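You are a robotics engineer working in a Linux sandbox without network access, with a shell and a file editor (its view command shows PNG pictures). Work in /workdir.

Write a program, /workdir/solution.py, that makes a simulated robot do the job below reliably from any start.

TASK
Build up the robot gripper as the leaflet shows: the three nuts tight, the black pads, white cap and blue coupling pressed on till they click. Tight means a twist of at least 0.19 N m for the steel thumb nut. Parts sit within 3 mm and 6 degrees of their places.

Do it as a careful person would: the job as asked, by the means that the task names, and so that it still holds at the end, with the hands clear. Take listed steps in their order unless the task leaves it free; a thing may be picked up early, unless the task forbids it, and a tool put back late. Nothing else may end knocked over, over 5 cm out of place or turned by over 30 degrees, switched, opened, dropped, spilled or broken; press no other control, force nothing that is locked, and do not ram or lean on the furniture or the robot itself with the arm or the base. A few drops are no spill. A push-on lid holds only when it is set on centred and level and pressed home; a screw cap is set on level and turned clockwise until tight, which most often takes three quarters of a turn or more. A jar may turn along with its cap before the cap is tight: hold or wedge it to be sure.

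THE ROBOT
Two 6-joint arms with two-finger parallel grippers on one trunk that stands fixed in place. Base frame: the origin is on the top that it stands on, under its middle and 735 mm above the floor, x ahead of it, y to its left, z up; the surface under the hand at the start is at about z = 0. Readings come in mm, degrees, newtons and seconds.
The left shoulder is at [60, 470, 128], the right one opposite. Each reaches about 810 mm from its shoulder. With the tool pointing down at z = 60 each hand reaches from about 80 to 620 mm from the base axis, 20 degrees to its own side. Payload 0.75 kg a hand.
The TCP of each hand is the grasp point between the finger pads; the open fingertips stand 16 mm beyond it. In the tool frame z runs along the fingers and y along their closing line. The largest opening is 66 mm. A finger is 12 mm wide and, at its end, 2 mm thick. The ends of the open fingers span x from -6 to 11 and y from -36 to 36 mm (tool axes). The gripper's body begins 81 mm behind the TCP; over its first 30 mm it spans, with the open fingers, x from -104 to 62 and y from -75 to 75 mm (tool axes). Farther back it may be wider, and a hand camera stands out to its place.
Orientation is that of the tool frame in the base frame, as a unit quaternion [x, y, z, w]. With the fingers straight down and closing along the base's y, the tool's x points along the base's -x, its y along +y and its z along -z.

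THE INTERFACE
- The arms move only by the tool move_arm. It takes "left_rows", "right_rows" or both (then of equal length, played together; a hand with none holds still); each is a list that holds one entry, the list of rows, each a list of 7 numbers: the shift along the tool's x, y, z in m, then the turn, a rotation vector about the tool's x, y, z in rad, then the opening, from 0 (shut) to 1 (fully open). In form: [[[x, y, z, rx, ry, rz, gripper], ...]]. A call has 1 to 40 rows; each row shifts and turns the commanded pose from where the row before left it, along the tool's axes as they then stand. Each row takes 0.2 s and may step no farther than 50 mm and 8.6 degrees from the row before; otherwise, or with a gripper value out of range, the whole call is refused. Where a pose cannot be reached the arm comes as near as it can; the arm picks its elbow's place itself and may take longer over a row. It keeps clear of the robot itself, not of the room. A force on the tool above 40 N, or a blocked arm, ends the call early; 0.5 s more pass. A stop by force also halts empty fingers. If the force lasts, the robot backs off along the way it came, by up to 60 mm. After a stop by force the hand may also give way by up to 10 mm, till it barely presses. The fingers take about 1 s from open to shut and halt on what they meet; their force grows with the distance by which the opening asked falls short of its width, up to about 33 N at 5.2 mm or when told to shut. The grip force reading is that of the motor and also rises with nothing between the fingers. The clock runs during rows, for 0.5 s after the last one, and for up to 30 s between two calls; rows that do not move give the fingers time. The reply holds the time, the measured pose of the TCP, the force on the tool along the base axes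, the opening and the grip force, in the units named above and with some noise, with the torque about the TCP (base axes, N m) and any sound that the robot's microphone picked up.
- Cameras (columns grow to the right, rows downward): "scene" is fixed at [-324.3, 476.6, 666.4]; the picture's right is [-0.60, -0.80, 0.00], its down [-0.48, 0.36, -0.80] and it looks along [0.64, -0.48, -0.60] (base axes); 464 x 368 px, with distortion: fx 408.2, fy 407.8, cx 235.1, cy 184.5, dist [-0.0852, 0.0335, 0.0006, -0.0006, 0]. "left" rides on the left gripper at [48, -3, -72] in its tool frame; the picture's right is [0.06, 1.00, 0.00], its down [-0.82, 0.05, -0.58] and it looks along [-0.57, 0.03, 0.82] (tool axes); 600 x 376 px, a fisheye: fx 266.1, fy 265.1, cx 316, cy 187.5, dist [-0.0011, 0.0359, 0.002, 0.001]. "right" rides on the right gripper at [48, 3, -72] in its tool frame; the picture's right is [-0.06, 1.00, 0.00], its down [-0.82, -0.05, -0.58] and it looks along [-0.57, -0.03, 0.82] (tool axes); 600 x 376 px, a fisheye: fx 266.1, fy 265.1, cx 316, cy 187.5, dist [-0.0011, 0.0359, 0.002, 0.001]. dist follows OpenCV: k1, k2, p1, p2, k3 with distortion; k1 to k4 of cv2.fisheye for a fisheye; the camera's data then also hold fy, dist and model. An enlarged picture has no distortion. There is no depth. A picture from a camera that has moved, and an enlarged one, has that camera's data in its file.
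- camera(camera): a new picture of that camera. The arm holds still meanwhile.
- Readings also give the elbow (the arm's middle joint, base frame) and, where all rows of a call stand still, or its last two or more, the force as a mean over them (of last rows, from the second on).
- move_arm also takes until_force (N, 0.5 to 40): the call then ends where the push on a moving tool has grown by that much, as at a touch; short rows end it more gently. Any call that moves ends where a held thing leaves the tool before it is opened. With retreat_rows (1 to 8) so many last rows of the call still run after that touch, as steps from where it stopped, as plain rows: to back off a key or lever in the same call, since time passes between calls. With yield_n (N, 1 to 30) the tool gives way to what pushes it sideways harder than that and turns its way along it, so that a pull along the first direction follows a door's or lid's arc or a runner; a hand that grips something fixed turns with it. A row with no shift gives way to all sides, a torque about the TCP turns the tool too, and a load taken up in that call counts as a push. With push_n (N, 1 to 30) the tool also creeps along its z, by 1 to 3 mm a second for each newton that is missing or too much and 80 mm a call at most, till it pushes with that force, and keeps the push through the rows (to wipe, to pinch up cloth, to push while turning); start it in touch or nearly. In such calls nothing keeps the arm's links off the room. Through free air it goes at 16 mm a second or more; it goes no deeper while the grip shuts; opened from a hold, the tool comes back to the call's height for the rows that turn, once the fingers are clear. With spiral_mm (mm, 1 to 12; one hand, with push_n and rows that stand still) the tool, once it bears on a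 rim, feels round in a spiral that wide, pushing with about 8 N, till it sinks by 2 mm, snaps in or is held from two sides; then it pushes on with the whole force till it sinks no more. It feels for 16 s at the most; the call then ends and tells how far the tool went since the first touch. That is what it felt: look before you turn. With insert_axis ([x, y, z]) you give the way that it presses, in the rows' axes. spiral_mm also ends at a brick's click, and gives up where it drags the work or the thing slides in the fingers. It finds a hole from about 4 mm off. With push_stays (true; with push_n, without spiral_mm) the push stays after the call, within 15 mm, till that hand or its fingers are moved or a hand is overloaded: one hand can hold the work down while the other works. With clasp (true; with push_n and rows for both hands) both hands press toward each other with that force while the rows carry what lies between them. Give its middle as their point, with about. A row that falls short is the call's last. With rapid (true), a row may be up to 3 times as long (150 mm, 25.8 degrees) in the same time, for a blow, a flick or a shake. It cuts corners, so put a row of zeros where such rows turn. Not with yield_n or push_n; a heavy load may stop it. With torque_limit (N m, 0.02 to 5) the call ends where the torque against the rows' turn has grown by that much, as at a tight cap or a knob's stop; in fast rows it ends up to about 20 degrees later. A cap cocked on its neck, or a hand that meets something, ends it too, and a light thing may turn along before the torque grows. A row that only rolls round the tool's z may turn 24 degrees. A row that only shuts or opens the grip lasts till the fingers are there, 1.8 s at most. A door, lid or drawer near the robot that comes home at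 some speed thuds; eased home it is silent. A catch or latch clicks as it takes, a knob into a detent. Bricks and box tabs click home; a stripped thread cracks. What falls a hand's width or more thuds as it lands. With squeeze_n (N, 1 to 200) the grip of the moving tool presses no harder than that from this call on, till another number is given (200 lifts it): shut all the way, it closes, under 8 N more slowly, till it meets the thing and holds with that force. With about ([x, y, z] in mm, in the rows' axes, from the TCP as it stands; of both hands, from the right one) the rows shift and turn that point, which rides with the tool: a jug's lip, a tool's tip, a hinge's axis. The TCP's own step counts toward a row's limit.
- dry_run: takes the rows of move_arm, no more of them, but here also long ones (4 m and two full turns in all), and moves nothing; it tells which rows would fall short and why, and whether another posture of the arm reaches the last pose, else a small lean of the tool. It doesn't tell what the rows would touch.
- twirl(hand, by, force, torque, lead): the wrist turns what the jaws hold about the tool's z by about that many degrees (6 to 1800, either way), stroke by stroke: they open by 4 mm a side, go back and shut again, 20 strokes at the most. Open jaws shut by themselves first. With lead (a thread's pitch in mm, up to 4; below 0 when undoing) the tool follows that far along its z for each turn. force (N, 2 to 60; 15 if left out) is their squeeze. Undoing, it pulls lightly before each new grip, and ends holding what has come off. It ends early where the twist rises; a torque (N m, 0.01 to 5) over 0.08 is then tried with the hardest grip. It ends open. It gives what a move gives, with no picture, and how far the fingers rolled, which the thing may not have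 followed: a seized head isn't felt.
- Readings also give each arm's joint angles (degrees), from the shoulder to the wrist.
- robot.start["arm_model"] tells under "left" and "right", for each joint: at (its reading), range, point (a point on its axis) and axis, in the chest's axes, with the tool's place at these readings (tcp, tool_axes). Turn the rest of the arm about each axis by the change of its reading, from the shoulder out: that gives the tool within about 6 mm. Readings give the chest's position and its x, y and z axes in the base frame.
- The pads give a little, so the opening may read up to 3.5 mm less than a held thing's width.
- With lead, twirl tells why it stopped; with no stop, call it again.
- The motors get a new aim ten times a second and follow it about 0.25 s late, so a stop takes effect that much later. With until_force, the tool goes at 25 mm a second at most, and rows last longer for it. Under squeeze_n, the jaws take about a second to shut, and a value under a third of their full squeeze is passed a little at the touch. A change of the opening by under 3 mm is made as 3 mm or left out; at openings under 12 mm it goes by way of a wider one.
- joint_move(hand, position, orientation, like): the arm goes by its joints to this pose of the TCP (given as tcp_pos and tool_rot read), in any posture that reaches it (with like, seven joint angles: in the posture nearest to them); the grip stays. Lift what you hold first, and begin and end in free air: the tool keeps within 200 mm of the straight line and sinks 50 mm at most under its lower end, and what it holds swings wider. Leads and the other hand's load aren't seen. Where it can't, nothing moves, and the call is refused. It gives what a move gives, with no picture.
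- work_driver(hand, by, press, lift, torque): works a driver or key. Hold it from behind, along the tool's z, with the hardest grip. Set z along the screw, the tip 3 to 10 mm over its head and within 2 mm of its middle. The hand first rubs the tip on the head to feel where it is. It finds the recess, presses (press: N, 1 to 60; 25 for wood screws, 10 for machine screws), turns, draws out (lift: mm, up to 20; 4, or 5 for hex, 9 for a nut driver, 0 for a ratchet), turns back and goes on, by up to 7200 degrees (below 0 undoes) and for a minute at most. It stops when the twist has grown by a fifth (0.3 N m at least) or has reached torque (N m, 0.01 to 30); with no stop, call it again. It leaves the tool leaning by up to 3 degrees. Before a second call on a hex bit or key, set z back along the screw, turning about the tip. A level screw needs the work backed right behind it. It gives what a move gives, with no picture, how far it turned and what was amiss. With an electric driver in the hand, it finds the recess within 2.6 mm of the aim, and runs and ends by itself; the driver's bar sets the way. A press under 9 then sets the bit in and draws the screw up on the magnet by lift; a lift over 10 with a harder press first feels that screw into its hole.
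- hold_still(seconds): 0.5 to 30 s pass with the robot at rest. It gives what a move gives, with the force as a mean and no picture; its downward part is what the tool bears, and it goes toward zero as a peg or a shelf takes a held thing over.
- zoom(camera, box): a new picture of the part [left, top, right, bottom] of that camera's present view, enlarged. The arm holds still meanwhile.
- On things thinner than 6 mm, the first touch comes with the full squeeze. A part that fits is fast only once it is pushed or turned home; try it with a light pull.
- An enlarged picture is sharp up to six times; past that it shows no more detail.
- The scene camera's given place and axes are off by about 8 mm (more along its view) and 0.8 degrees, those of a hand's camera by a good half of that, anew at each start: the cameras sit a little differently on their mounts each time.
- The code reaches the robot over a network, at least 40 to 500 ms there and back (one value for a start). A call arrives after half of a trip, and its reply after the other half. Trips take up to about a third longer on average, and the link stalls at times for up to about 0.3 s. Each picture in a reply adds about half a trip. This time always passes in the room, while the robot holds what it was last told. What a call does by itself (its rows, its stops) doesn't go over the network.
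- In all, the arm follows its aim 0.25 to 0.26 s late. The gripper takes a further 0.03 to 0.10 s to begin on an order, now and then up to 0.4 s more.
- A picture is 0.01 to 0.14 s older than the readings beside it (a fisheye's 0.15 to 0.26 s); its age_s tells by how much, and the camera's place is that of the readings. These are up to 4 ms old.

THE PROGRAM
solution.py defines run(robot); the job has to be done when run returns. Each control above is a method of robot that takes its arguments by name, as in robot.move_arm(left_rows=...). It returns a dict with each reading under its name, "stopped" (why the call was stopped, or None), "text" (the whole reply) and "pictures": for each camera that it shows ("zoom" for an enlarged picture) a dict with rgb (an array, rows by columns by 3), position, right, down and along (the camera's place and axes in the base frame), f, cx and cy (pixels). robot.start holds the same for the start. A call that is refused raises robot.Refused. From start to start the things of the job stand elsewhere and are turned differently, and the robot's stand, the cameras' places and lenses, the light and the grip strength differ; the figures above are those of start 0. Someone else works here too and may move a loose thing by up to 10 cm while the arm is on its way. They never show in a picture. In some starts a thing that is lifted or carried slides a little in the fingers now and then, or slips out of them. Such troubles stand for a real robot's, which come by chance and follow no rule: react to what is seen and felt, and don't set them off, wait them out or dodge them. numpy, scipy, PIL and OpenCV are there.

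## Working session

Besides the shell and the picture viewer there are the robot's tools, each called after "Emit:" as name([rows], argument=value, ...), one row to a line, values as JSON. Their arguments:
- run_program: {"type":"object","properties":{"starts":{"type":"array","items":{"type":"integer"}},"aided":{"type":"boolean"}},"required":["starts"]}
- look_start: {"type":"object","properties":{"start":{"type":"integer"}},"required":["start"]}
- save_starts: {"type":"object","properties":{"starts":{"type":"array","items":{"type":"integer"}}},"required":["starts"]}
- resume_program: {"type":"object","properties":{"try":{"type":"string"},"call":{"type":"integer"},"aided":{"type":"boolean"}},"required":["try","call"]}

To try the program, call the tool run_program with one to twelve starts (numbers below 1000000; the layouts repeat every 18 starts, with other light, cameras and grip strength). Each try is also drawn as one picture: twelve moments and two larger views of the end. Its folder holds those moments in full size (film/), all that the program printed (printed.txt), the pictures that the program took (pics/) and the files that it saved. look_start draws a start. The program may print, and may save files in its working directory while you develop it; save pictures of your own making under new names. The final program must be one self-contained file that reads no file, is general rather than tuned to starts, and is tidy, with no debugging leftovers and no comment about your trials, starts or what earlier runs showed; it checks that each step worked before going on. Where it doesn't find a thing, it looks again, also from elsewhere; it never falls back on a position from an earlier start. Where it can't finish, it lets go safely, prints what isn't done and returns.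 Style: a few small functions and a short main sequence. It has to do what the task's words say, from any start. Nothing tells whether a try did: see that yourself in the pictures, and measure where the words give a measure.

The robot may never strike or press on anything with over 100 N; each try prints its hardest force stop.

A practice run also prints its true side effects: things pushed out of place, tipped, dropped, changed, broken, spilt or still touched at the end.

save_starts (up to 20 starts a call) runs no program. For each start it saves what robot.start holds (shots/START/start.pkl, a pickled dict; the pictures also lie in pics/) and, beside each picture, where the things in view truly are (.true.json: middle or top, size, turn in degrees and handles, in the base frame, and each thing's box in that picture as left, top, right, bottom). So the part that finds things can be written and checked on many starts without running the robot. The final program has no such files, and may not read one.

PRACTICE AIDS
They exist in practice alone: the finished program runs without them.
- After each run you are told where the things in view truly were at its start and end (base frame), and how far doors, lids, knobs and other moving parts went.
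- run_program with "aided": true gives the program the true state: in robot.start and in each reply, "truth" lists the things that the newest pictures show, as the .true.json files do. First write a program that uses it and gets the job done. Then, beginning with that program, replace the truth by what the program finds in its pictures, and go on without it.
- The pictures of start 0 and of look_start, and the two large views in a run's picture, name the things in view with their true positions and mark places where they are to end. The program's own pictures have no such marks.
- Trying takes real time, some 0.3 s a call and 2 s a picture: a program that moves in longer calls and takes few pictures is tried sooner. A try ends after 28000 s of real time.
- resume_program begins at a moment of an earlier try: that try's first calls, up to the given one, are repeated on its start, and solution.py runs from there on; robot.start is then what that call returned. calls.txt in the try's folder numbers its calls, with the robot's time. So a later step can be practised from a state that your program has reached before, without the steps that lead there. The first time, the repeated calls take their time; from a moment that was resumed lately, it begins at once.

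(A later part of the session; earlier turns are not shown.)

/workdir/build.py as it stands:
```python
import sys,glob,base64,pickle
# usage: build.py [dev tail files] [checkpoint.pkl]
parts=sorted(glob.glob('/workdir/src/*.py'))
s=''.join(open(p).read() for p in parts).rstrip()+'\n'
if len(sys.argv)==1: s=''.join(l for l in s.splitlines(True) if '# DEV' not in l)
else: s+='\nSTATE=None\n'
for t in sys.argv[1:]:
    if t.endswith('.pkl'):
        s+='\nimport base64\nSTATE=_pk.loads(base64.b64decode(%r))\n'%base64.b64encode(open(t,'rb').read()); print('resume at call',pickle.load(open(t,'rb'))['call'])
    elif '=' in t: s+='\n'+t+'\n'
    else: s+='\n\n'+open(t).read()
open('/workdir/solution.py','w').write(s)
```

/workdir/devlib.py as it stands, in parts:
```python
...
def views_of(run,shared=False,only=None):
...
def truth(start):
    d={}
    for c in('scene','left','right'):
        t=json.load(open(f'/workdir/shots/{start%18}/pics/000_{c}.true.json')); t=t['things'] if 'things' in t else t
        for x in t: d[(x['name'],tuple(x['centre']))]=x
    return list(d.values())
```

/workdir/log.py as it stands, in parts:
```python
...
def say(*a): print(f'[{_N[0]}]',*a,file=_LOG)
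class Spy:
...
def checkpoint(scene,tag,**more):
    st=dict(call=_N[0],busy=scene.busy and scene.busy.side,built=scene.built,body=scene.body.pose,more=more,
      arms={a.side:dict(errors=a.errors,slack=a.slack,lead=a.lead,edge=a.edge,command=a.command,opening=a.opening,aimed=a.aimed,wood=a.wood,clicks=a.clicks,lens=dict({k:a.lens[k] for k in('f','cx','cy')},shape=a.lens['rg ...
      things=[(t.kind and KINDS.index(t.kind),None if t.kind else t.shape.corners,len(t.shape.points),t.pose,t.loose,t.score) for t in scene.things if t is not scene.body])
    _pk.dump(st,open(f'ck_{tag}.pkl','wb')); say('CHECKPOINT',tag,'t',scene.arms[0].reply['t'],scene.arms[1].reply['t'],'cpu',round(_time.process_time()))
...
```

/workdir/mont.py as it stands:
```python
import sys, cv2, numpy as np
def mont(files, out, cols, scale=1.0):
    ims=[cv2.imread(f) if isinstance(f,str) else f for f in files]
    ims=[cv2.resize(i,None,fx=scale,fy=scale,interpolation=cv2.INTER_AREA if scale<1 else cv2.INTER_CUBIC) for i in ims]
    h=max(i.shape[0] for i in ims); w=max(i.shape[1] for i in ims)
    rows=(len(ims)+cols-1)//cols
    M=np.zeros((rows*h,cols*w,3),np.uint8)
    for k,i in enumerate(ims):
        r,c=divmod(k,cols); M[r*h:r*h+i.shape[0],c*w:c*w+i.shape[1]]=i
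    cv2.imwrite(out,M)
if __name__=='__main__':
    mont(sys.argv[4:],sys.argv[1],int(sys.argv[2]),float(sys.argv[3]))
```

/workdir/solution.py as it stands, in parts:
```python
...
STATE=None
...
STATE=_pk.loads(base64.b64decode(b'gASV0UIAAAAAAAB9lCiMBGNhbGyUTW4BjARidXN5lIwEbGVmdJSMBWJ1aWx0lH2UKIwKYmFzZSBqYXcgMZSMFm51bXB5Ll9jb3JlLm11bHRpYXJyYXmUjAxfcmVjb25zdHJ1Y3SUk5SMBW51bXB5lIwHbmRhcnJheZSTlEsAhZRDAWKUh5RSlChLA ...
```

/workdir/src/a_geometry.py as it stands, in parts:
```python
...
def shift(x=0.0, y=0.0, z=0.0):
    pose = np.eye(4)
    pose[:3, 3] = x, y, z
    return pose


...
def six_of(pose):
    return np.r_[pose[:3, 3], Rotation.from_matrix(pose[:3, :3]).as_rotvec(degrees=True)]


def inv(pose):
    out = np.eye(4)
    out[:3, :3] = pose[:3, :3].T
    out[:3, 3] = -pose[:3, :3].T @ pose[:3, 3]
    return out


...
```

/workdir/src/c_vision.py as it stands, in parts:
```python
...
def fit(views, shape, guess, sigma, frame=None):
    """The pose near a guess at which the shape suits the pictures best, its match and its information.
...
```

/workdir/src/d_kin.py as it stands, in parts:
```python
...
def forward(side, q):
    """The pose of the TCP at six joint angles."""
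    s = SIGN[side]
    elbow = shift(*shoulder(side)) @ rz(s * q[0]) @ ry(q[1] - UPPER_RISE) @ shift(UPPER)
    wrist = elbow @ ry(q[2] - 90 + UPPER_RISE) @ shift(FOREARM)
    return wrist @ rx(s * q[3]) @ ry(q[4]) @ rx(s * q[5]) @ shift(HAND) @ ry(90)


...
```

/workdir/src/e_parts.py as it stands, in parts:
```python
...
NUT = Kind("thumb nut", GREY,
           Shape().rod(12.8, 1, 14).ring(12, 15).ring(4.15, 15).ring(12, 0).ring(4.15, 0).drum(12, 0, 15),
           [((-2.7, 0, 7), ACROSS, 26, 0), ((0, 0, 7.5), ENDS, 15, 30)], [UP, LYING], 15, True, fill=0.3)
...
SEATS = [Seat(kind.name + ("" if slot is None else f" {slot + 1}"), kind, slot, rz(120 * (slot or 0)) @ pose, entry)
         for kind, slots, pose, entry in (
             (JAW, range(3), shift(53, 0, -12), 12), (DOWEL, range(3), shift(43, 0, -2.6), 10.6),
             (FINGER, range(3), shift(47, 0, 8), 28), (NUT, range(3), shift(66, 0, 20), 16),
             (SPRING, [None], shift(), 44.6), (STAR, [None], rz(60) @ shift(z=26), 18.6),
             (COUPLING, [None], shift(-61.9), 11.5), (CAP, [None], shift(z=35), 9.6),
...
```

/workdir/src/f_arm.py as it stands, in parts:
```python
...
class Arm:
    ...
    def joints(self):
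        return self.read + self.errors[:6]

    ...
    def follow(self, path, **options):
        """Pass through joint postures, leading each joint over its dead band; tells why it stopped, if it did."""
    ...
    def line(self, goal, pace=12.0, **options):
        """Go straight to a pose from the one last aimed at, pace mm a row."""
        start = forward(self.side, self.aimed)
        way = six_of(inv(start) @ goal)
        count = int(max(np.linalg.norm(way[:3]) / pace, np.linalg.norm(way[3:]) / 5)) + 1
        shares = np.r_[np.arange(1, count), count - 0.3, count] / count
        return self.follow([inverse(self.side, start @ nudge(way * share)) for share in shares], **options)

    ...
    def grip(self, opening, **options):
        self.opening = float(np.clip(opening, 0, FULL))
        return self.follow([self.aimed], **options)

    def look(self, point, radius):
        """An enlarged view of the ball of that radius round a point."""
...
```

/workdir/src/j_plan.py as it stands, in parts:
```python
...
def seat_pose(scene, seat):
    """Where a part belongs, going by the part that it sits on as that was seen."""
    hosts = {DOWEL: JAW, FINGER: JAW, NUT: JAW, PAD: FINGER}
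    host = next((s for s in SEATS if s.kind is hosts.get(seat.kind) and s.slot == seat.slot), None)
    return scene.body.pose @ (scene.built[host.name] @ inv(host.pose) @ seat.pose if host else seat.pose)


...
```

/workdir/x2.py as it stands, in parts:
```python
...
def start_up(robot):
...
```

```bash
cd /workdir && grep -v 'patch' runs/020_start0/log.txt | cut -c1-700; python3 - <<'E'
from devlib import *
vs=views_of('020_start0')[-9:]
mont([v.rgb[:,:,::-1].copy() for v in vs],'v/a.png',3,0.75)
print([ (v.n,v.rgb.shape) for v in vs])
E
```

```text
[366] == thumb nut 1 [ 341.56 -161.51    7.63] right cost 1 g0 w26 take 0 tilt 0 open 12 put 1 tilt 0 open 12
[371] round [('thumb nut', array([ 433.7 , -127.16,    7.82]))]
[371] == thumb nut 1 [ 433.7  -127.16    7.82] right cost 1 g0 w26 take 0 tilt 0 open 12 put 1 tilt 0 open 12
[373]     seen thumb nut 0.77 [ 434.9  -128.68    8.28] moved [ 0.23 -1.91 -0.46  0.04  0.01  0.  ] right cost 1 g0 w26 take 0 tilt 0 open 12 put 1 tilt 0 open 12
[374]       reach [1.65 3.31 2.64] 0.52
[375]       reach [-0.19 -0.16 -0.59] 0.25
[376]     closer 0.77 [ 0.21 -0.27  0.23 -0.03  0.07 -0.  ]
[377]       reach [-0.99 -1.24 -0.3 ] 0.19
[378]       reach [-0.12 -0.37 -1.17] 0.41
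[380]     shut 24.3 of 26 33.3 held [ 0.56  0.1   0.16 -0.29  0.24  0.31]
[384]     body [-0.19 -0.31  0.6  -0.04 -0.22  0.23] 0.87
[384]     held [(array([-0.29, -0.05, -0.6 , -0.01,  0.56,  0.01]), 0.8), (array([-0.06, -0.04, -0.92, -0.04,  1.26,  0.01]), 0.8)]
[384]     off [ 0.55 -1.71  8.17 -0.74  0.79  0.27]
[385]       reach [-0.27  0.16  0.33] 0.49
[386]     body [ 0.22 -0.06  0.63 -0.05 -0.18  0.06] 0.86
[386]     held [(array([ 0.12, -0.  , -0.19,  0.01,  0.39,  0.  ]), 0.82), (array([ 0.27, -0.01, -0.39,  0.05,  0.79,  0.  ]), 0.82)]
[386]     off [-0.63  0.26  3.52  0.13  0.04 -0.35]
[387] CHECKPOINT 9h t 777.9 817.3 cpu 4
[388]     lower 16 [-0.59 -0.1  15.43  0.09  0.12 14.33] [-1.2, -0.7, 2.2] 0
[389]     lower 13 [-0.27  0.73 13.43  0.17  0.06 14.35] [0.2, 1.0, 3.5] 0
[390]     lower 10 [-0.39  0.21  9.53  0.05  0.15 14.34] [-0.4, -1.0, 1.3] 0
[391]     lower 7 [ 0.02 -0.07  6.93  0.07  0.11 14.4 ] [2.7, 4.7, 6.1] 0
[392]     lower 4 [ 0.15 -0.04  6.82  0.18  0.02 14.39] [3.2, 5.5, 12.4] 0
[393]     lower 0 [ 0.19  0.17  6.74  0.47 -0.1  14.36] [1.1, 3.5, 14.7] 0
[394] CHECKPOINT 9i t 777.9 825.8 cpu 4
[395] STOP twirl the force on the tool changed by as much as was asked; the commanded pose is now the measured one 882.1
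[395] t: 882.1
left_tcp_pos: [284.9, 448.7, 246.0]
left_tool_rot: [0.051, 0.999, -0.014, 0.004]
left_force: [0.6, 0.1, 0.6]
left_moment: [-0.04, -0.01, 0.03]
left_grip_width: 33.9
left_grasp_force: 0.1
left_joint angles: [3.9, -25.4, 0.0, 111.4, 1.7, 93.6, -1.8]
left_elbow: [-14.9, 474.8, 424.9]
right_tcp_pos: [350.2, -18.1, 135.9]
right_tool_rot: [0.853, 0.521, 0.008, 0.029]
right_force: [-4.1, -5.8, -3.3]
right_moment: [0.2, -0.04, 0.03]
right_grip_width: 66.0
right_grasp_force: 0.0
right_joint angles: [58.5, 40.5, 0.0, 46.2, -3.3, 94.1, 175.4]
right_elbow: [184.9, -264.9, 317.9]
chest position: [0.0, -0.0, 128.1]
chest axes: [[1.0, 0.0, 0.0], [0.0, 1.0, 0.0], [0.0, 0.0, 1.0]]
stopped: the force on the tool changed by as much as was asked; the commanded pose is now the measured one
fingers rolled: 202.0
strokes: 3
[395]   at [  -0.88    1.13   42.38    0.61   -0.03 -117.95]
[397] STOP twirl the jaws are shut, and hold nothing 887.5
[397] t: 887.5
left_tcp_pos: [284.9, 448.7, 246.0]
left_tool_rot: [0.051, 0.999, -0.014, 0.004]
left_force: [0.4, -0.1, -0.5]
left_mean force: [0.05, 0.05, -0.17]
left_moment: [-0.03, -0.02, 0.01]
left_grip_width: 33.9
left_grasp_force: 0.1
left_joint angles: [3.9, -25.4, 0.0, 111.4, 1.7, 93.6, -1.8]
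left_elbow: [-14.9, 474.8, 424.9]
right_tcp_pos: [351.2, -18.2, 136.5]
right_tool_rot: [0.853, 0.522, 0.009, 0.028]
right_force: [3.6, 5.1, 0.3]
right_mean force: [3.12, 5.25, 1.27]
right_moment: [-0.14, 0.18, 0.0]
right_grip_width: 0.0
right_grasp_force: 18.6
right_joint angles: [58.4, 40.4, 0.0, 46.2, -3.3, 93.9, 175.3]
right_elbow: [185.0, -266.0, 317.9]
chest position: [0.0, -0.0, 128.1]
chest axes: [[1.0, 0.0, 0.0], [0.0, 1.0, 0.0], [0.0, 0.0, 1.0]]
fingers rolled: 0.0
strokes: 0
stopped: the jaws are shut, and hold nothing
[397]   at [   0.16    1.1    42.98    0.84    0.09 -117.94]
[399] STOP twirl the jaws are shut, and hold nothing 889.9
[399] t: 889.9
left_tcp_pos: [284.9, 448.7, 246.0]
left_tool_rot: [0.051, 0.999, -0.014, 0.004]
left_force: [-0.2, -0.4, -1.2]
left_mean force: [0.12, -0.15, 0.14]
left_moment: [-0.01, 0.0, 0.04]
left_grip_width: 33.9
left_grasp_force: 0.1
left_joint angles: [3.9, -25.4, 0.0, 111.4, 1.7, 93.6, -1.8]
left_elbow: [-14.9, 474.8, 424.9]
right_tcp_pos: [351.3, -18.2, 136.7]
right_tool_rot: [0.853, 0.522, 0.01, 0.028]
right_force: [2.6, 4.3, 1.3]
right_mean force: [2.84, 4.73, 0.97]
right_moment: [-0.07, 0.12, 0.01]
right_grip_width: 0.0
right_grasp_force: 18.7
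right_joint angles: [58.4, 40.3, 0.0, 46.2, -3.3, 93.9, 175.3]
right_elbow: [185.0, -266.0, 317.9]
chest position: [0.0, -0.0, 128.1]
chest axes: [[1.0, 0.0, 0.0], [0.0, 1.0, 0.0], [0.0, 0.0, 1.0]]
fingers rolled: 0.0
strokes: 0
stopped: the jaws are shut, and hold nothing
[399]   at [   0.27    1.12   43.18    0.89    0.11 -117.95]
[(376, (600, 600, 3)), (382, (600, 600, 3)), (384, (600, 600, 3)), (386, (600, 600, 3)), (387, (600, 600, 3)), (394, (600, 600, 3)), (396, (600, 600, 3)), (398, (600, 600, 3)), (400, (600, 600, 3))]
```

View /workdir/v/a.png

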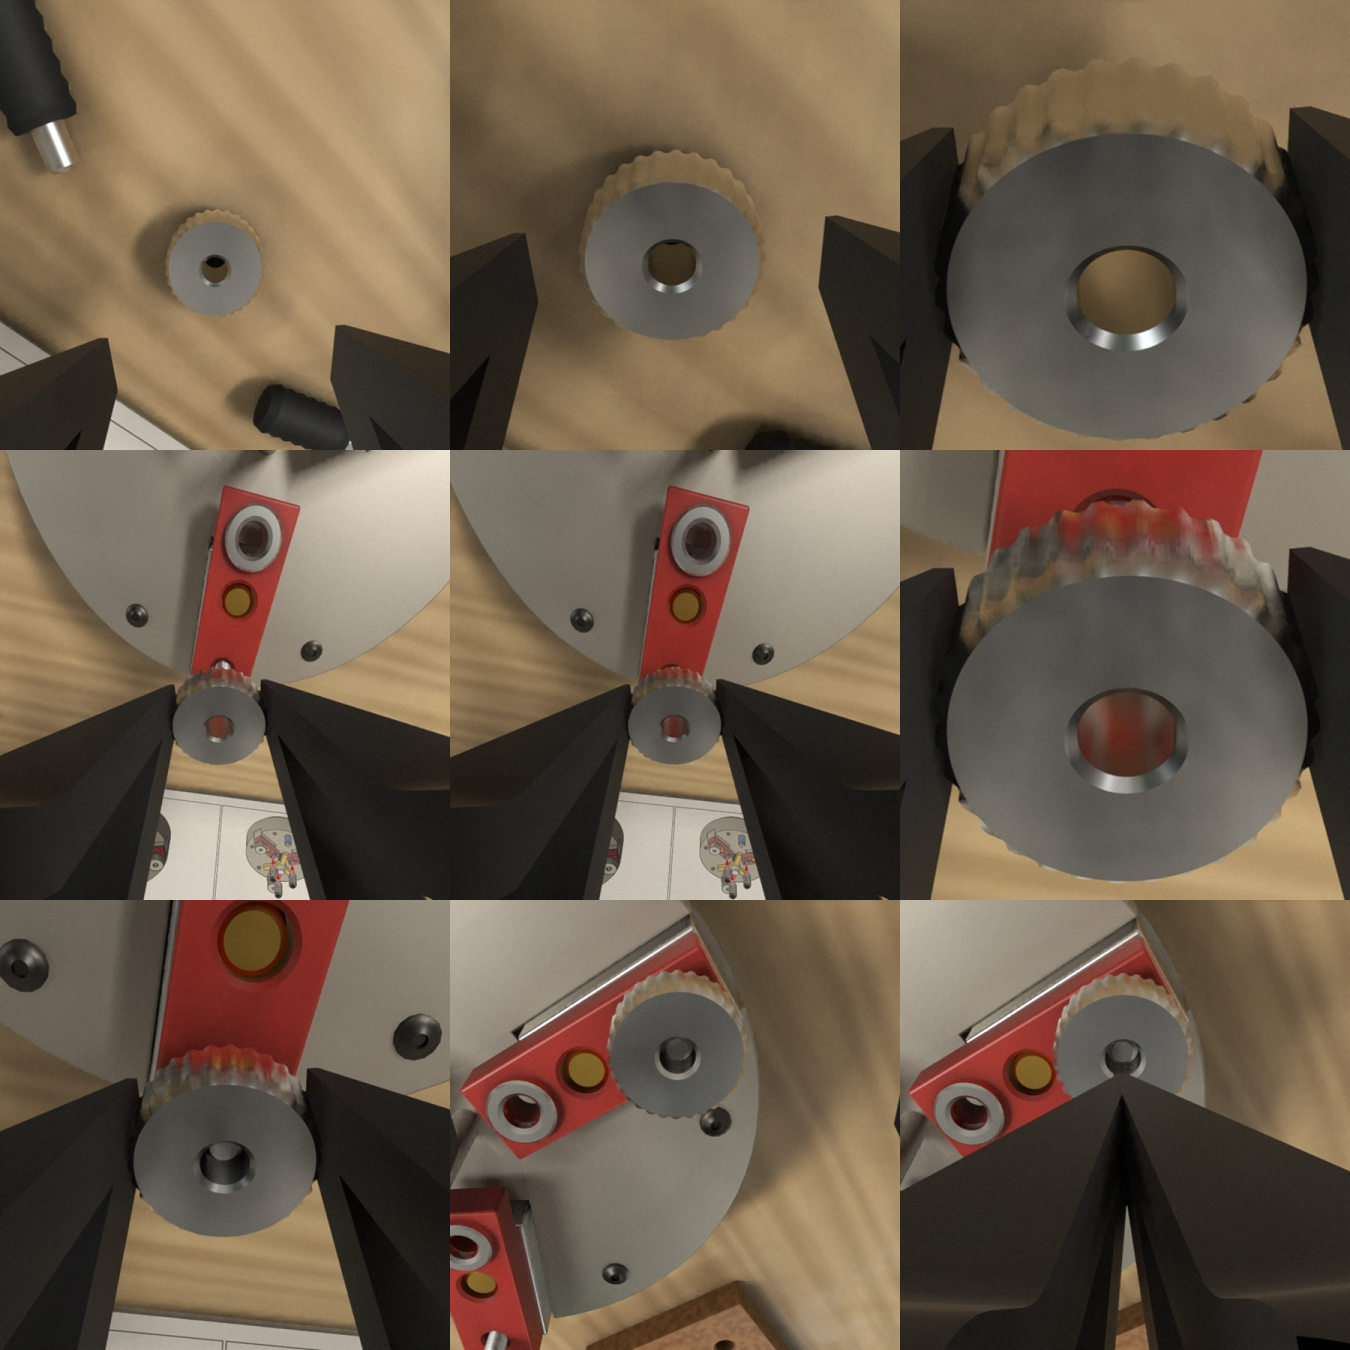

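```bash
cd /workdir && cat > x4.py <<'E'
def run(robot):
    robot=Spy(robot); scene=start_up(robot)
    seat=SEATS[9]; held=STATE['more']['held']; arm=scene.busy
    def rep(tag):
        say(tag,'q6',round(arm.joints[5],1),'aim',round(arm.aimed[5],1),six_of(inv(seat_pose(scene, seat)) @ arm.pose @ held)[:5],'F',arm.reply[arm.side+'_force'],'M',arm.reply[arm.side+'_moment'],'w',arm.width,arm.reply[arm.side+'_grasp_force'],arm.reply['stopped'] and 'STOP',[l for l in arm.reply['text'].splitlines() if 'sound' in l or 'hear' in l])
    def roll(to,**k):
        q=arm.aimed.copy(); q[5]=to; n=int(abs(to-arm.aimed[5])/8)+1
        return arm.follow(np.linspace(arm.aimed,q,n+1)[1:],**k)
    def see():
        v=arm.look((seat_pose(scene,seat)@NUT.middle)[:3,3],25)
        p,s,_=fit([v],NUT.shape,seat_pose(scene,seat)@shift(z=3),[1,1,3,1,1,1]); say('   seen',six_of(inv(seat_pose(scene,seat))@p),round(s,2))
    rep('start')
    arm.line(shift(z=4.5)@forward(arm.side,arm.aimed),2); rep('eased')
    done=False
    for stroke in range(9):
        while arm.aimed[5]<155:
            st=roll(min(arm.aimed[5]+(160 if stroke<2 else 64),160),torque_limit=0.12); rep('roll')
            if st: done=True; break
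        if done: break
        arm.grip(36); roll(-160); rep('back'); see()
        arm.grip(0,squeeze_n=20); rep('shut')
    checkpoint(scene,'9j',held=held)
    for k in range(8):
        roll(min(arm.aimed[5]+4,164)); rep('more')
E
python3 build.py log.py x2.py x4.py runs/020_start0/ck_9i.pkl
```

```text
resume at call 394
```

Emit:
resume_program(try="020_start0", call=394)

```text
start 0: the program ran to its end; ended at 1005 s after 75 calls; force stops 0; side effects: finger is still touched; jaw thumb nut is still touched; picture: runs/021_start0/film.png
truly, at the start (base frame, mm): base jaw middle [220.0, 97.0, 24.0], turned 54.0 degrees; brass dowel middle [421.0, 1.0, 11.0], turned -7.0 degrees; gripper finger middle [338.0, 81.0, 8.0], turned 155.0 degrees; base jaw middle [118.0, 67.0, 24.0], turned 112.0 degrees; brass dowel middle [414.0, -269.0, 11.0], turned 69.0 degrees; gripper finger middle [134.0, 195.0, 8.0], turned 8.0 degrees; base jaw middle [123.0, 291.0, 24.0], turned 121.0 degrees; brass dowel middle [401.0, -82.0, 11.0], turned -19.0 degrees; gripper finger middle [289.0, 229.0, 8.0], turned -119.0 degrees; ejector spring middle [406.0, 132.0, 13.0], turned 19.0 degrees; ejector star middle [482.0, 225.0, 4.0], turned 20.0 degrees; steel thumb nut middle [342.0, -416.0, 8.0], turned 156.0 degrees; grip pad middle [432.0, -189.0, 8.0], turned 59.0 degrees; steel thumb nut middle [448.0, -361.0, 8.0], turned 74.0 degrees; grip pad middle [351.0, -350.0, 8.0], turned -129.0 degrees; steel thumb nut middle [343.0, -165.0, 8.0], turned 56.0 degrees
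truly, at the end (base frame, mm): base jaw middle [339.0, -19.0, 71.0], turned 0.0 degrees; brass dowel middle [263.0, 17.0, 66.0], turned 155.0 degrees; gripper finger middle [261.0, -60.0, 74.0], turned -119.0 degrees; base jaw middle [258.0, 26.0, 70.0], turned 120.0 degrees; brass dowel middle [263.0, -57.0, 66.0], turned 96.0 degrees; gripper finger middle [261.0, 20.0, 74.0], turned 120.0 degrees; base jaw middle [258.0, -67.0, 70.0], turned -120.0 degrees; brass dowel middle [328.0, -20.0, 66.0], turned -28.0 degrees; gripper finger middle [333.0, -19.0, 74.0], turned 0.0 degrees; ejector spring middle [406.0, 132.0, 13.0], turned 19.0 degrees; ejector star middle [482.0, 225.0, 4.0], turned 20.0 degrees; steel thumb nut middle [342.0, -416.0, 8.0], turned 156.0 degrees; grip pad middle [432.0, -189.0, 8.0], turned 59.0 degrees; steel thumb nut middle [448.0, -361.0, 8.0], turned 74.0 degrees; grip pad middle [351.0, -350.0, 8.0], turned -129.0 degrees; steel thumb nut middle [352.0, -18.0, 86.0], turned 5.0 degrees
```

```bash
cd /workdir && grep -v 'patch' runs/021_start0/log.txt | cut -c1-260
```

```text
[394] start q6 43.8 aim 43.5 [ 0.4   0.38  6.74  0.52 -0.14] F [2.5, 3.3, 15.0] M [-0.33, 0.21, 0.0] w 24.3 32.8 None []
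[395] eased q6 43.8 aim 43.5 [ 0.37  0.44  6.84  0.4  -0.04] F [-5.8, -9.8, 0.9] M [0.22, -0.17, 0.04] w 24.3 32.6 None []
[396] roll q6 160.1 aim 160.0 [0.55 0.98 6.16 1.64 0.44] F [2.6, 4.6, 7.2] M [-0.23, 0.25, 0.02] w 24.3 33.1 None []
[399] back q6 -159.3 aim -160.0 [1.45 0.29 2.47 1.93 0.31] F [-1.8, -2.4, -0.4] M [-0.06, 0.04, 0.0] w 36.3 0.0 None []
[400]    seen [ 0.26  0.73  6.32 -0.05 -0.03 -0.  ] 0.8
[401] shut q6 -159.3 aim -160.0 [1.13 0.36 2.76 1.85 0.21] F [-6.4, -9.2, 0.0] M [0.25, -0.05, 0.0] w 25.2 17.3 None []
[402] roll q6 0.3 aim 0.0 [ 0.23 -0.81  2.26 -0.65  0.31] F [-2.8, -5.0, -0.1] M [0.23, -0.04, 0.06] w 24.9 19.0 None []
[403] roll q6 160.4 aim 160.0 [0.51 0.83 1.56 1.38 0.34] F [0.2, -0.1, 2.7] M [0.05, 0.05, -0.01] w 24.9 19.1 None []
[406] back q6 -159.1 aim -160.0 [1.34 0.78 1.27 1.88 0.28] F [2.8, 4.2, 1.7] M [-0.1, 0.06, -0.01] w 36.0 0.0 None []
[407]    seen [ 0.14  0.57  5.33  0.12  0.27 -0.  ] 0.8
[408] shut q6 -159.1 aim -160.0 [1.02 0.44 1.17 1.78 0.15] F [1.2, 1.8, 2.5] M [-0.2, 0.14, -0.03] w 25.2 19.2 None []
[409] roll q6 -95.4 aim -96.0 [ 1.2  -0.34  0.87 -1.97  0.09] F [-1.5, -2.2, 0.9] M [0.15, 0.0, 0.02] w 25.2 18.8 None []
[410] roll q6 -31.7 aim -32.0 [ 0.59 -1.17  0.76 -1.15  0.32] F [-3.5, -5.0, -0.1] M [0.28, 0.01, 0.01] w 25.2 19.1 None []
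[411] roll q6 32.6 aim 32.0 [-0.5  -0.72  0.76 -0.3   0.46] F [0.1, 0.0, 0.2] M [0.06, 0.05, 0.05] w 24.9 19.0 None []
[412] roll q6 96.4 aim 96.0 [-0.25 -0.24  0.55  0.39  0.46] F [3.3, 4.9, 2.1] M [-0.14, 0.22, 0.02] w 24.9 18.8 None []
[413] roll q6 160.6 aim 160.0 [0.36 0.72 0.48 1.2  0.43] F [1.0, 1.5, 1.1] M [-0.12, 0.23, 0.0] w 24.9 18.3 None []
[416] back q6 -159.1 aim -160.0 [1.41 0.59 1.09 1.78 0.34] F [2.8, 4.1, 1.7] M [-0.12, 0.11, 0.0] w 36.0 0.0 None []
[417]    seen [ 0.21  0.32  4.63  0.06 -0.24 -0.  ] 0.81
[418] shut q6 -159.1 aim -160.0 [0.46 0.01 0.88 1.5  0.08] F [-0.5, -1.1, -0.3] M [-0.08, 0.12, 0.03] w 24.6 18.7 None []
[419] roll q6 -95.3 aim -96.0 [ 0.58 -0.62  0.85 -2.03  0.37] F [1.7, 3.4, 1.7] M [-0.22, 0.24, 0.01] w 24.6 19.4 None []
[420] roll q6 -31.3 aim -32.0 [ 0.05 -1.21  0.86 -1.16  0.48] F [-5.0, -7.8, 0.1] M [0.25, -0.04, 0.05] w 24.6 18.9 None []
[421] roll q6 32.9 aim 32.0 [-0.19 -0.51  0.96 -0.28  0.43] F [-3.3, -4.4, -0.8] M [0.23, -0.04, 0.05] w 24.6 18.8 None []
[422] roll q6 96.5 aim 96.0 [-0.26  0.05  0.65  0.34  0.48] F [-4.1, -7.8, 0.1] M [0.12, -0.11, 0.02] w 24.6 19.1 None []
[423] roll q6 160.5 aim 160.0 [0.02 0.36 0.57 1.   0.32] F [2.6, 3.0, 2.5] M [-0.14, 0.25, 0.0] w 24.6 18.5 None []
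[426] back q6 -158.9 aim -160.0 [1.4  0.77 0.49 1.7  0.27] F [2.3, 3.4, 0.9] M [-0.07, 0.07, 0.01] w 35.7 0.1 None []
[427]    seen [ 0.17  0.47  3.59 -0.06  0.   -0.  ] 0.82
[428] shut q6 -159.0 aim -160.0 [1.51 0.89 0.19 1.76 0.32] F [2.8, 6.3, 2.3] M [-0.15, 0.17, -0.02] w 25.2 18.3 None []
[429] roll q6 -94.9 aim -96.0 [ 1.25 -0.8   0.77 -1.87  0.4 ] F [-5.4, -7.0, 0.2] M [0.23, -0.09, 0.04] w 25.2 18.1 None []
[430] roll q6 -31.0 aim -32.0 [ 0.65 -1.31 -0.44 -1.18  0.5 ] F [5.7, 8.2, 3.1] M [-0.15, 0.25, 0.0] w 25.2 18.4 None []
[431] roll q6 33.0 aim 32.0 [-0.52 -0.65 -0.65 -0.42  0.53] F [-0.1, 0.5, -0.5] M [-0.03, 0.12, 0.01] w 25.2 18.2 None []
[432] roll q6 96.6 aim 96.0 [-0.79  0.46 -0.53  0.34  0.56] F [-3.1, -3.7, 0.2] M [0.16, 0.04, 0.03] w 25.2 18.1 None []
[433] roll q6 160.7 aim 160.0 [-0.28  1.07 -0.12  1.02  0.35] F [-3.1, -4.5, -0.1] M [0.19, -0.03, 0.06] w 25.2 17.8 None []
[436] back q6 -158.7 aim -160.0 [0.77 0.41 0.08 1.52 0.09] F [-2.3, -5.1, -0.6] M [0.09, -0.03, -0.01] w 36.0 0.0 None []
[437]    seen [-0.18  0.51  2.79  0.26  0.06 -0.  ] 0.82
[438] shut q6 -158.7 aim -160.0 [0.79 0.49 0.17 1.62 0.02] F [-0.7, 0.3, 2.2] M [-0.09, 0.1, -0.02] w 24.9 19.1 None []
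[439] roll q6 -95.1 aim -96.0 [ 1.04 -0.72  0.07 -1.84  0.49] F [0.3, -0.1, 0.5] M [-0.07, 0.12, 0.02] w 24.9 20.0 None []
[440] roll q6 -31.0 aim -32.0 [ 0.11 -1.56  0.16 -1.22  0.7 ] F [-0.7, -0.7, 0.7] M [0.0, 0.18, 0.04] w 24.9 19.3 None []
[441] roll q6 32.9 aim 32.0 [-1.29 -0.69  0.18 -0.47  0.73] F [1.4, 1.8, 1.1] M [-0.14, 0.2, 0.03] w 24.9 19.6 None []
[442] roll q6 97.0 aim 96.0 [-1.31  0.53  0.07  0.24  0.6 ] F [2.3, 2.0, 0.1] M [-0.15, 0.22, 0.06] w 24.9 18.9 None []
[443] roll q6 160.8 aim 160.0 [ 0.16  1.06 -0.44  1.08  0.25] F [4.4, 7.9, 3.0] M [-0.14, 0.26, 0.02] w 24.9 18.8 None []
[446] back q6 -158.5 aim -160.0 [ 1.1   0.85 -0.92  1.66  0.2 ] F [-0.6, -0.7, -1.2] M [0.16, -0.1, 0.0] w 35.7 0.1 None []
[447]    seen [ 0.04  0.05  2.17  0.03 -0.21  0.  ] 0.81
[448] shut q6 -158.7 aim -160.0 [ 1.3   0.75 -0.92  1.66  0.19] F [3.7, 6.3, 1.6] M [-0.14, 0.18, -0.04] w 24.6 19.3 None []
[449] roll q6 -94.9 aim -96.0 [ 1.9  -0.79 -1.04 -2.01  0.31] F [-0.1, -1.4, 1.5] M [0.12, -0.01, 0.02] w 24.6 19.2 None []
[450] roll q6 -30.9 aim -32.0 [ 0.09 -2.06 -0.63 -1.21  0.76] F [-0.5, 0.2, -0.3] M [-0.05, 0.18, 0.03] w 24.6 19.8 None []
[451] roll q6 33.1 aim 32.0 [-1.4  -0.99 -0.62 -0.51  0.77] F [1.0, 3.0, 0.3] M [-0.06, 0.23, 0.05] w 24.6 19.0 None []
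[452] roll q6 97.1 aim 96.0 [-1.82  0.61 -0.73  0.18  0.6 ] F [0.8, 1.1, -0.1] M [0.0, 0.13, 0.06] w 24.6 19.4 None []
[453] roll q6 161.0 aim 160.0 [-0.58  1.04 -0.73  0.92  0.29] F [0.1, 0.3, 0.4] M [-0.03, 0.07, 0.02] w 24.6 19.2 None []
[456] back q6 -158.3 aim -160.0 [ 0.63 -0.23 -0.92  1.33 -0.03] F [-2.1, -3.7, -0.6] M [0.09, -0.03, -0.04] w 35.4 0.0 None []
[457]    seen [-0.1   0.19  0.97  0.26  0.2   0.  ] 0.83
[458] shut q6 -158.3 aim -160.0 [ 0.76  0.18 -0.62  1.44  0.01] F [-1.2, -1.2, -1.0] M [0.01, 0.07, -0.04] w 25.2 19.5 None []
[459] roll q6 -94.9 aim -96.0 [ 0.93 -0.73 -0.63 -1.81  0.54] F [0.4, 0.6, -1.1] M [-0.05, 0.15, -0.01] w 25.2 18.6 None []
[460] roll q6 -30.9 aim -32.0 [-0.1  -1.15 -0.53 -1.2   0.68] F [1.7, 3.5, 1.4] M [-0.14, 0.21, 0.08] w 25.2 19.4 None []
[461] STOP move_arm stopped in row 6 (right hand): the torque grew by the amount asked; the commanded pose is now the measured one 997.7
[461] roll q6 -0.6 aim -0.6 [-0.33 -1.33 -0.74 -0.91  0.69] F [-0.2, 1.0, 1.4] M [-0.07, 0.15, -0.1] w 24.6 17.8 STOP []
[461] CHECKPOINT 9j t 825.9 997.7 cpu 3
[462] more q6 1.4 aim 3.4 [-0.48 -1.74 -0.64 -0.94  0.78] F [-4.4, -6.8, 0.0] M [0.18, -0.03, 0.23] w 24.6 17.4 None []
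[463] more q6 5.2 aim 7.4 [-0.63 -1.49 -0.84 -0.88  0.75] F [4.1, 6.3, 5.5] M [-0.25, 0.07, 0.24] w 24.9 18.6 None []
[464] more q6 9.7 aim 11.4 [-1.18 -1.39 -0.86 -0.95  0.72] F [1.6, 3.4, 5.3] M [-0.02, 0.13, 0.19] w 24.9 18.9 None []
[465] more q6 13.9 aim 15.4 [-2.32 -1.02 -0.72 -0.77  0.9 ] F [1.2, 4.6, 5.0] M [-0.08, -0.06, 0.09] w 24.9 18.2 None []
[466] more q6 18.5 aim 19.4 [-3.19 -0.88 -0.52 -0.76  0.91] F [0.2, 2.1, 3.5] M [-0.11, 0.15, 0.11] w 24.3 19.1 None []
[467] more q6 22.1 aim 23.4 [-3.43 -0.74 -0.52 -0.73  0.92] F [-2.6, -3.1, 0.6] M [0.09, 0.02, 0.15] w 24.3 19.4 None []
[468] more q6 26.2 aim 27.4 [-3.69 -0.58 -0.51 -0.71  0.94] F [-2.7, -3.3, 6.1] M [0.17, -0.03, 0.14] w 24.3 19.2 None []
[469] more q6 30.4 aim 31.4 [-3.93 -0.53 -0.62 -0.69  0.91] F [-1.0, 1.2, 1.2] M [-0.18, 0.18, 0.06] w 24.3 19.3 None []
```

```bash
cd /workdir && python3 - <<'E'
from devlib import *
seen={}
for st in range(18):
    for x in truth(st):
        seen.setdefault(x['name'],[]).append((tuple(x['size']),x['centre'][2]))
import collections
for k,v in seen.items(): print(k,collections.Counter(v).most_common(4))
print(truth(0)[0])
E
```

```text
base jaw [(((48.0, 24.0, 48.0), 24.0), 54)]
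brass dowel [(((10.0, 10.0, 21.0), 11.0), 53), (((10.0, 10.0, 21.0), 5.0), 1)]
gripper finger [(((62.0, 22.0, 15.0), 8.0), 54)]
ejector spring [(((15.0, 15.0, 26.0), 13.0), 18)]
ejector star [(((74.0, 64.0, 8.0), 4.0), 18)]
steel thumb nut [(((26.0, 26.0, 15.0), 8.0), 54)]
grip pad [(((17.0, 17.0, 39.0), 8.0), 36)]
{'name': 'base jaw', 'centre': [220.0, 97.0, 24.0], 'size': [48.0, 24.0, 48.0], 'yaw': 54.0, 'tilt': 0, 'foot_top_z': [0.0, 48.0], 'box': [494, -18, 552, 38]}
```

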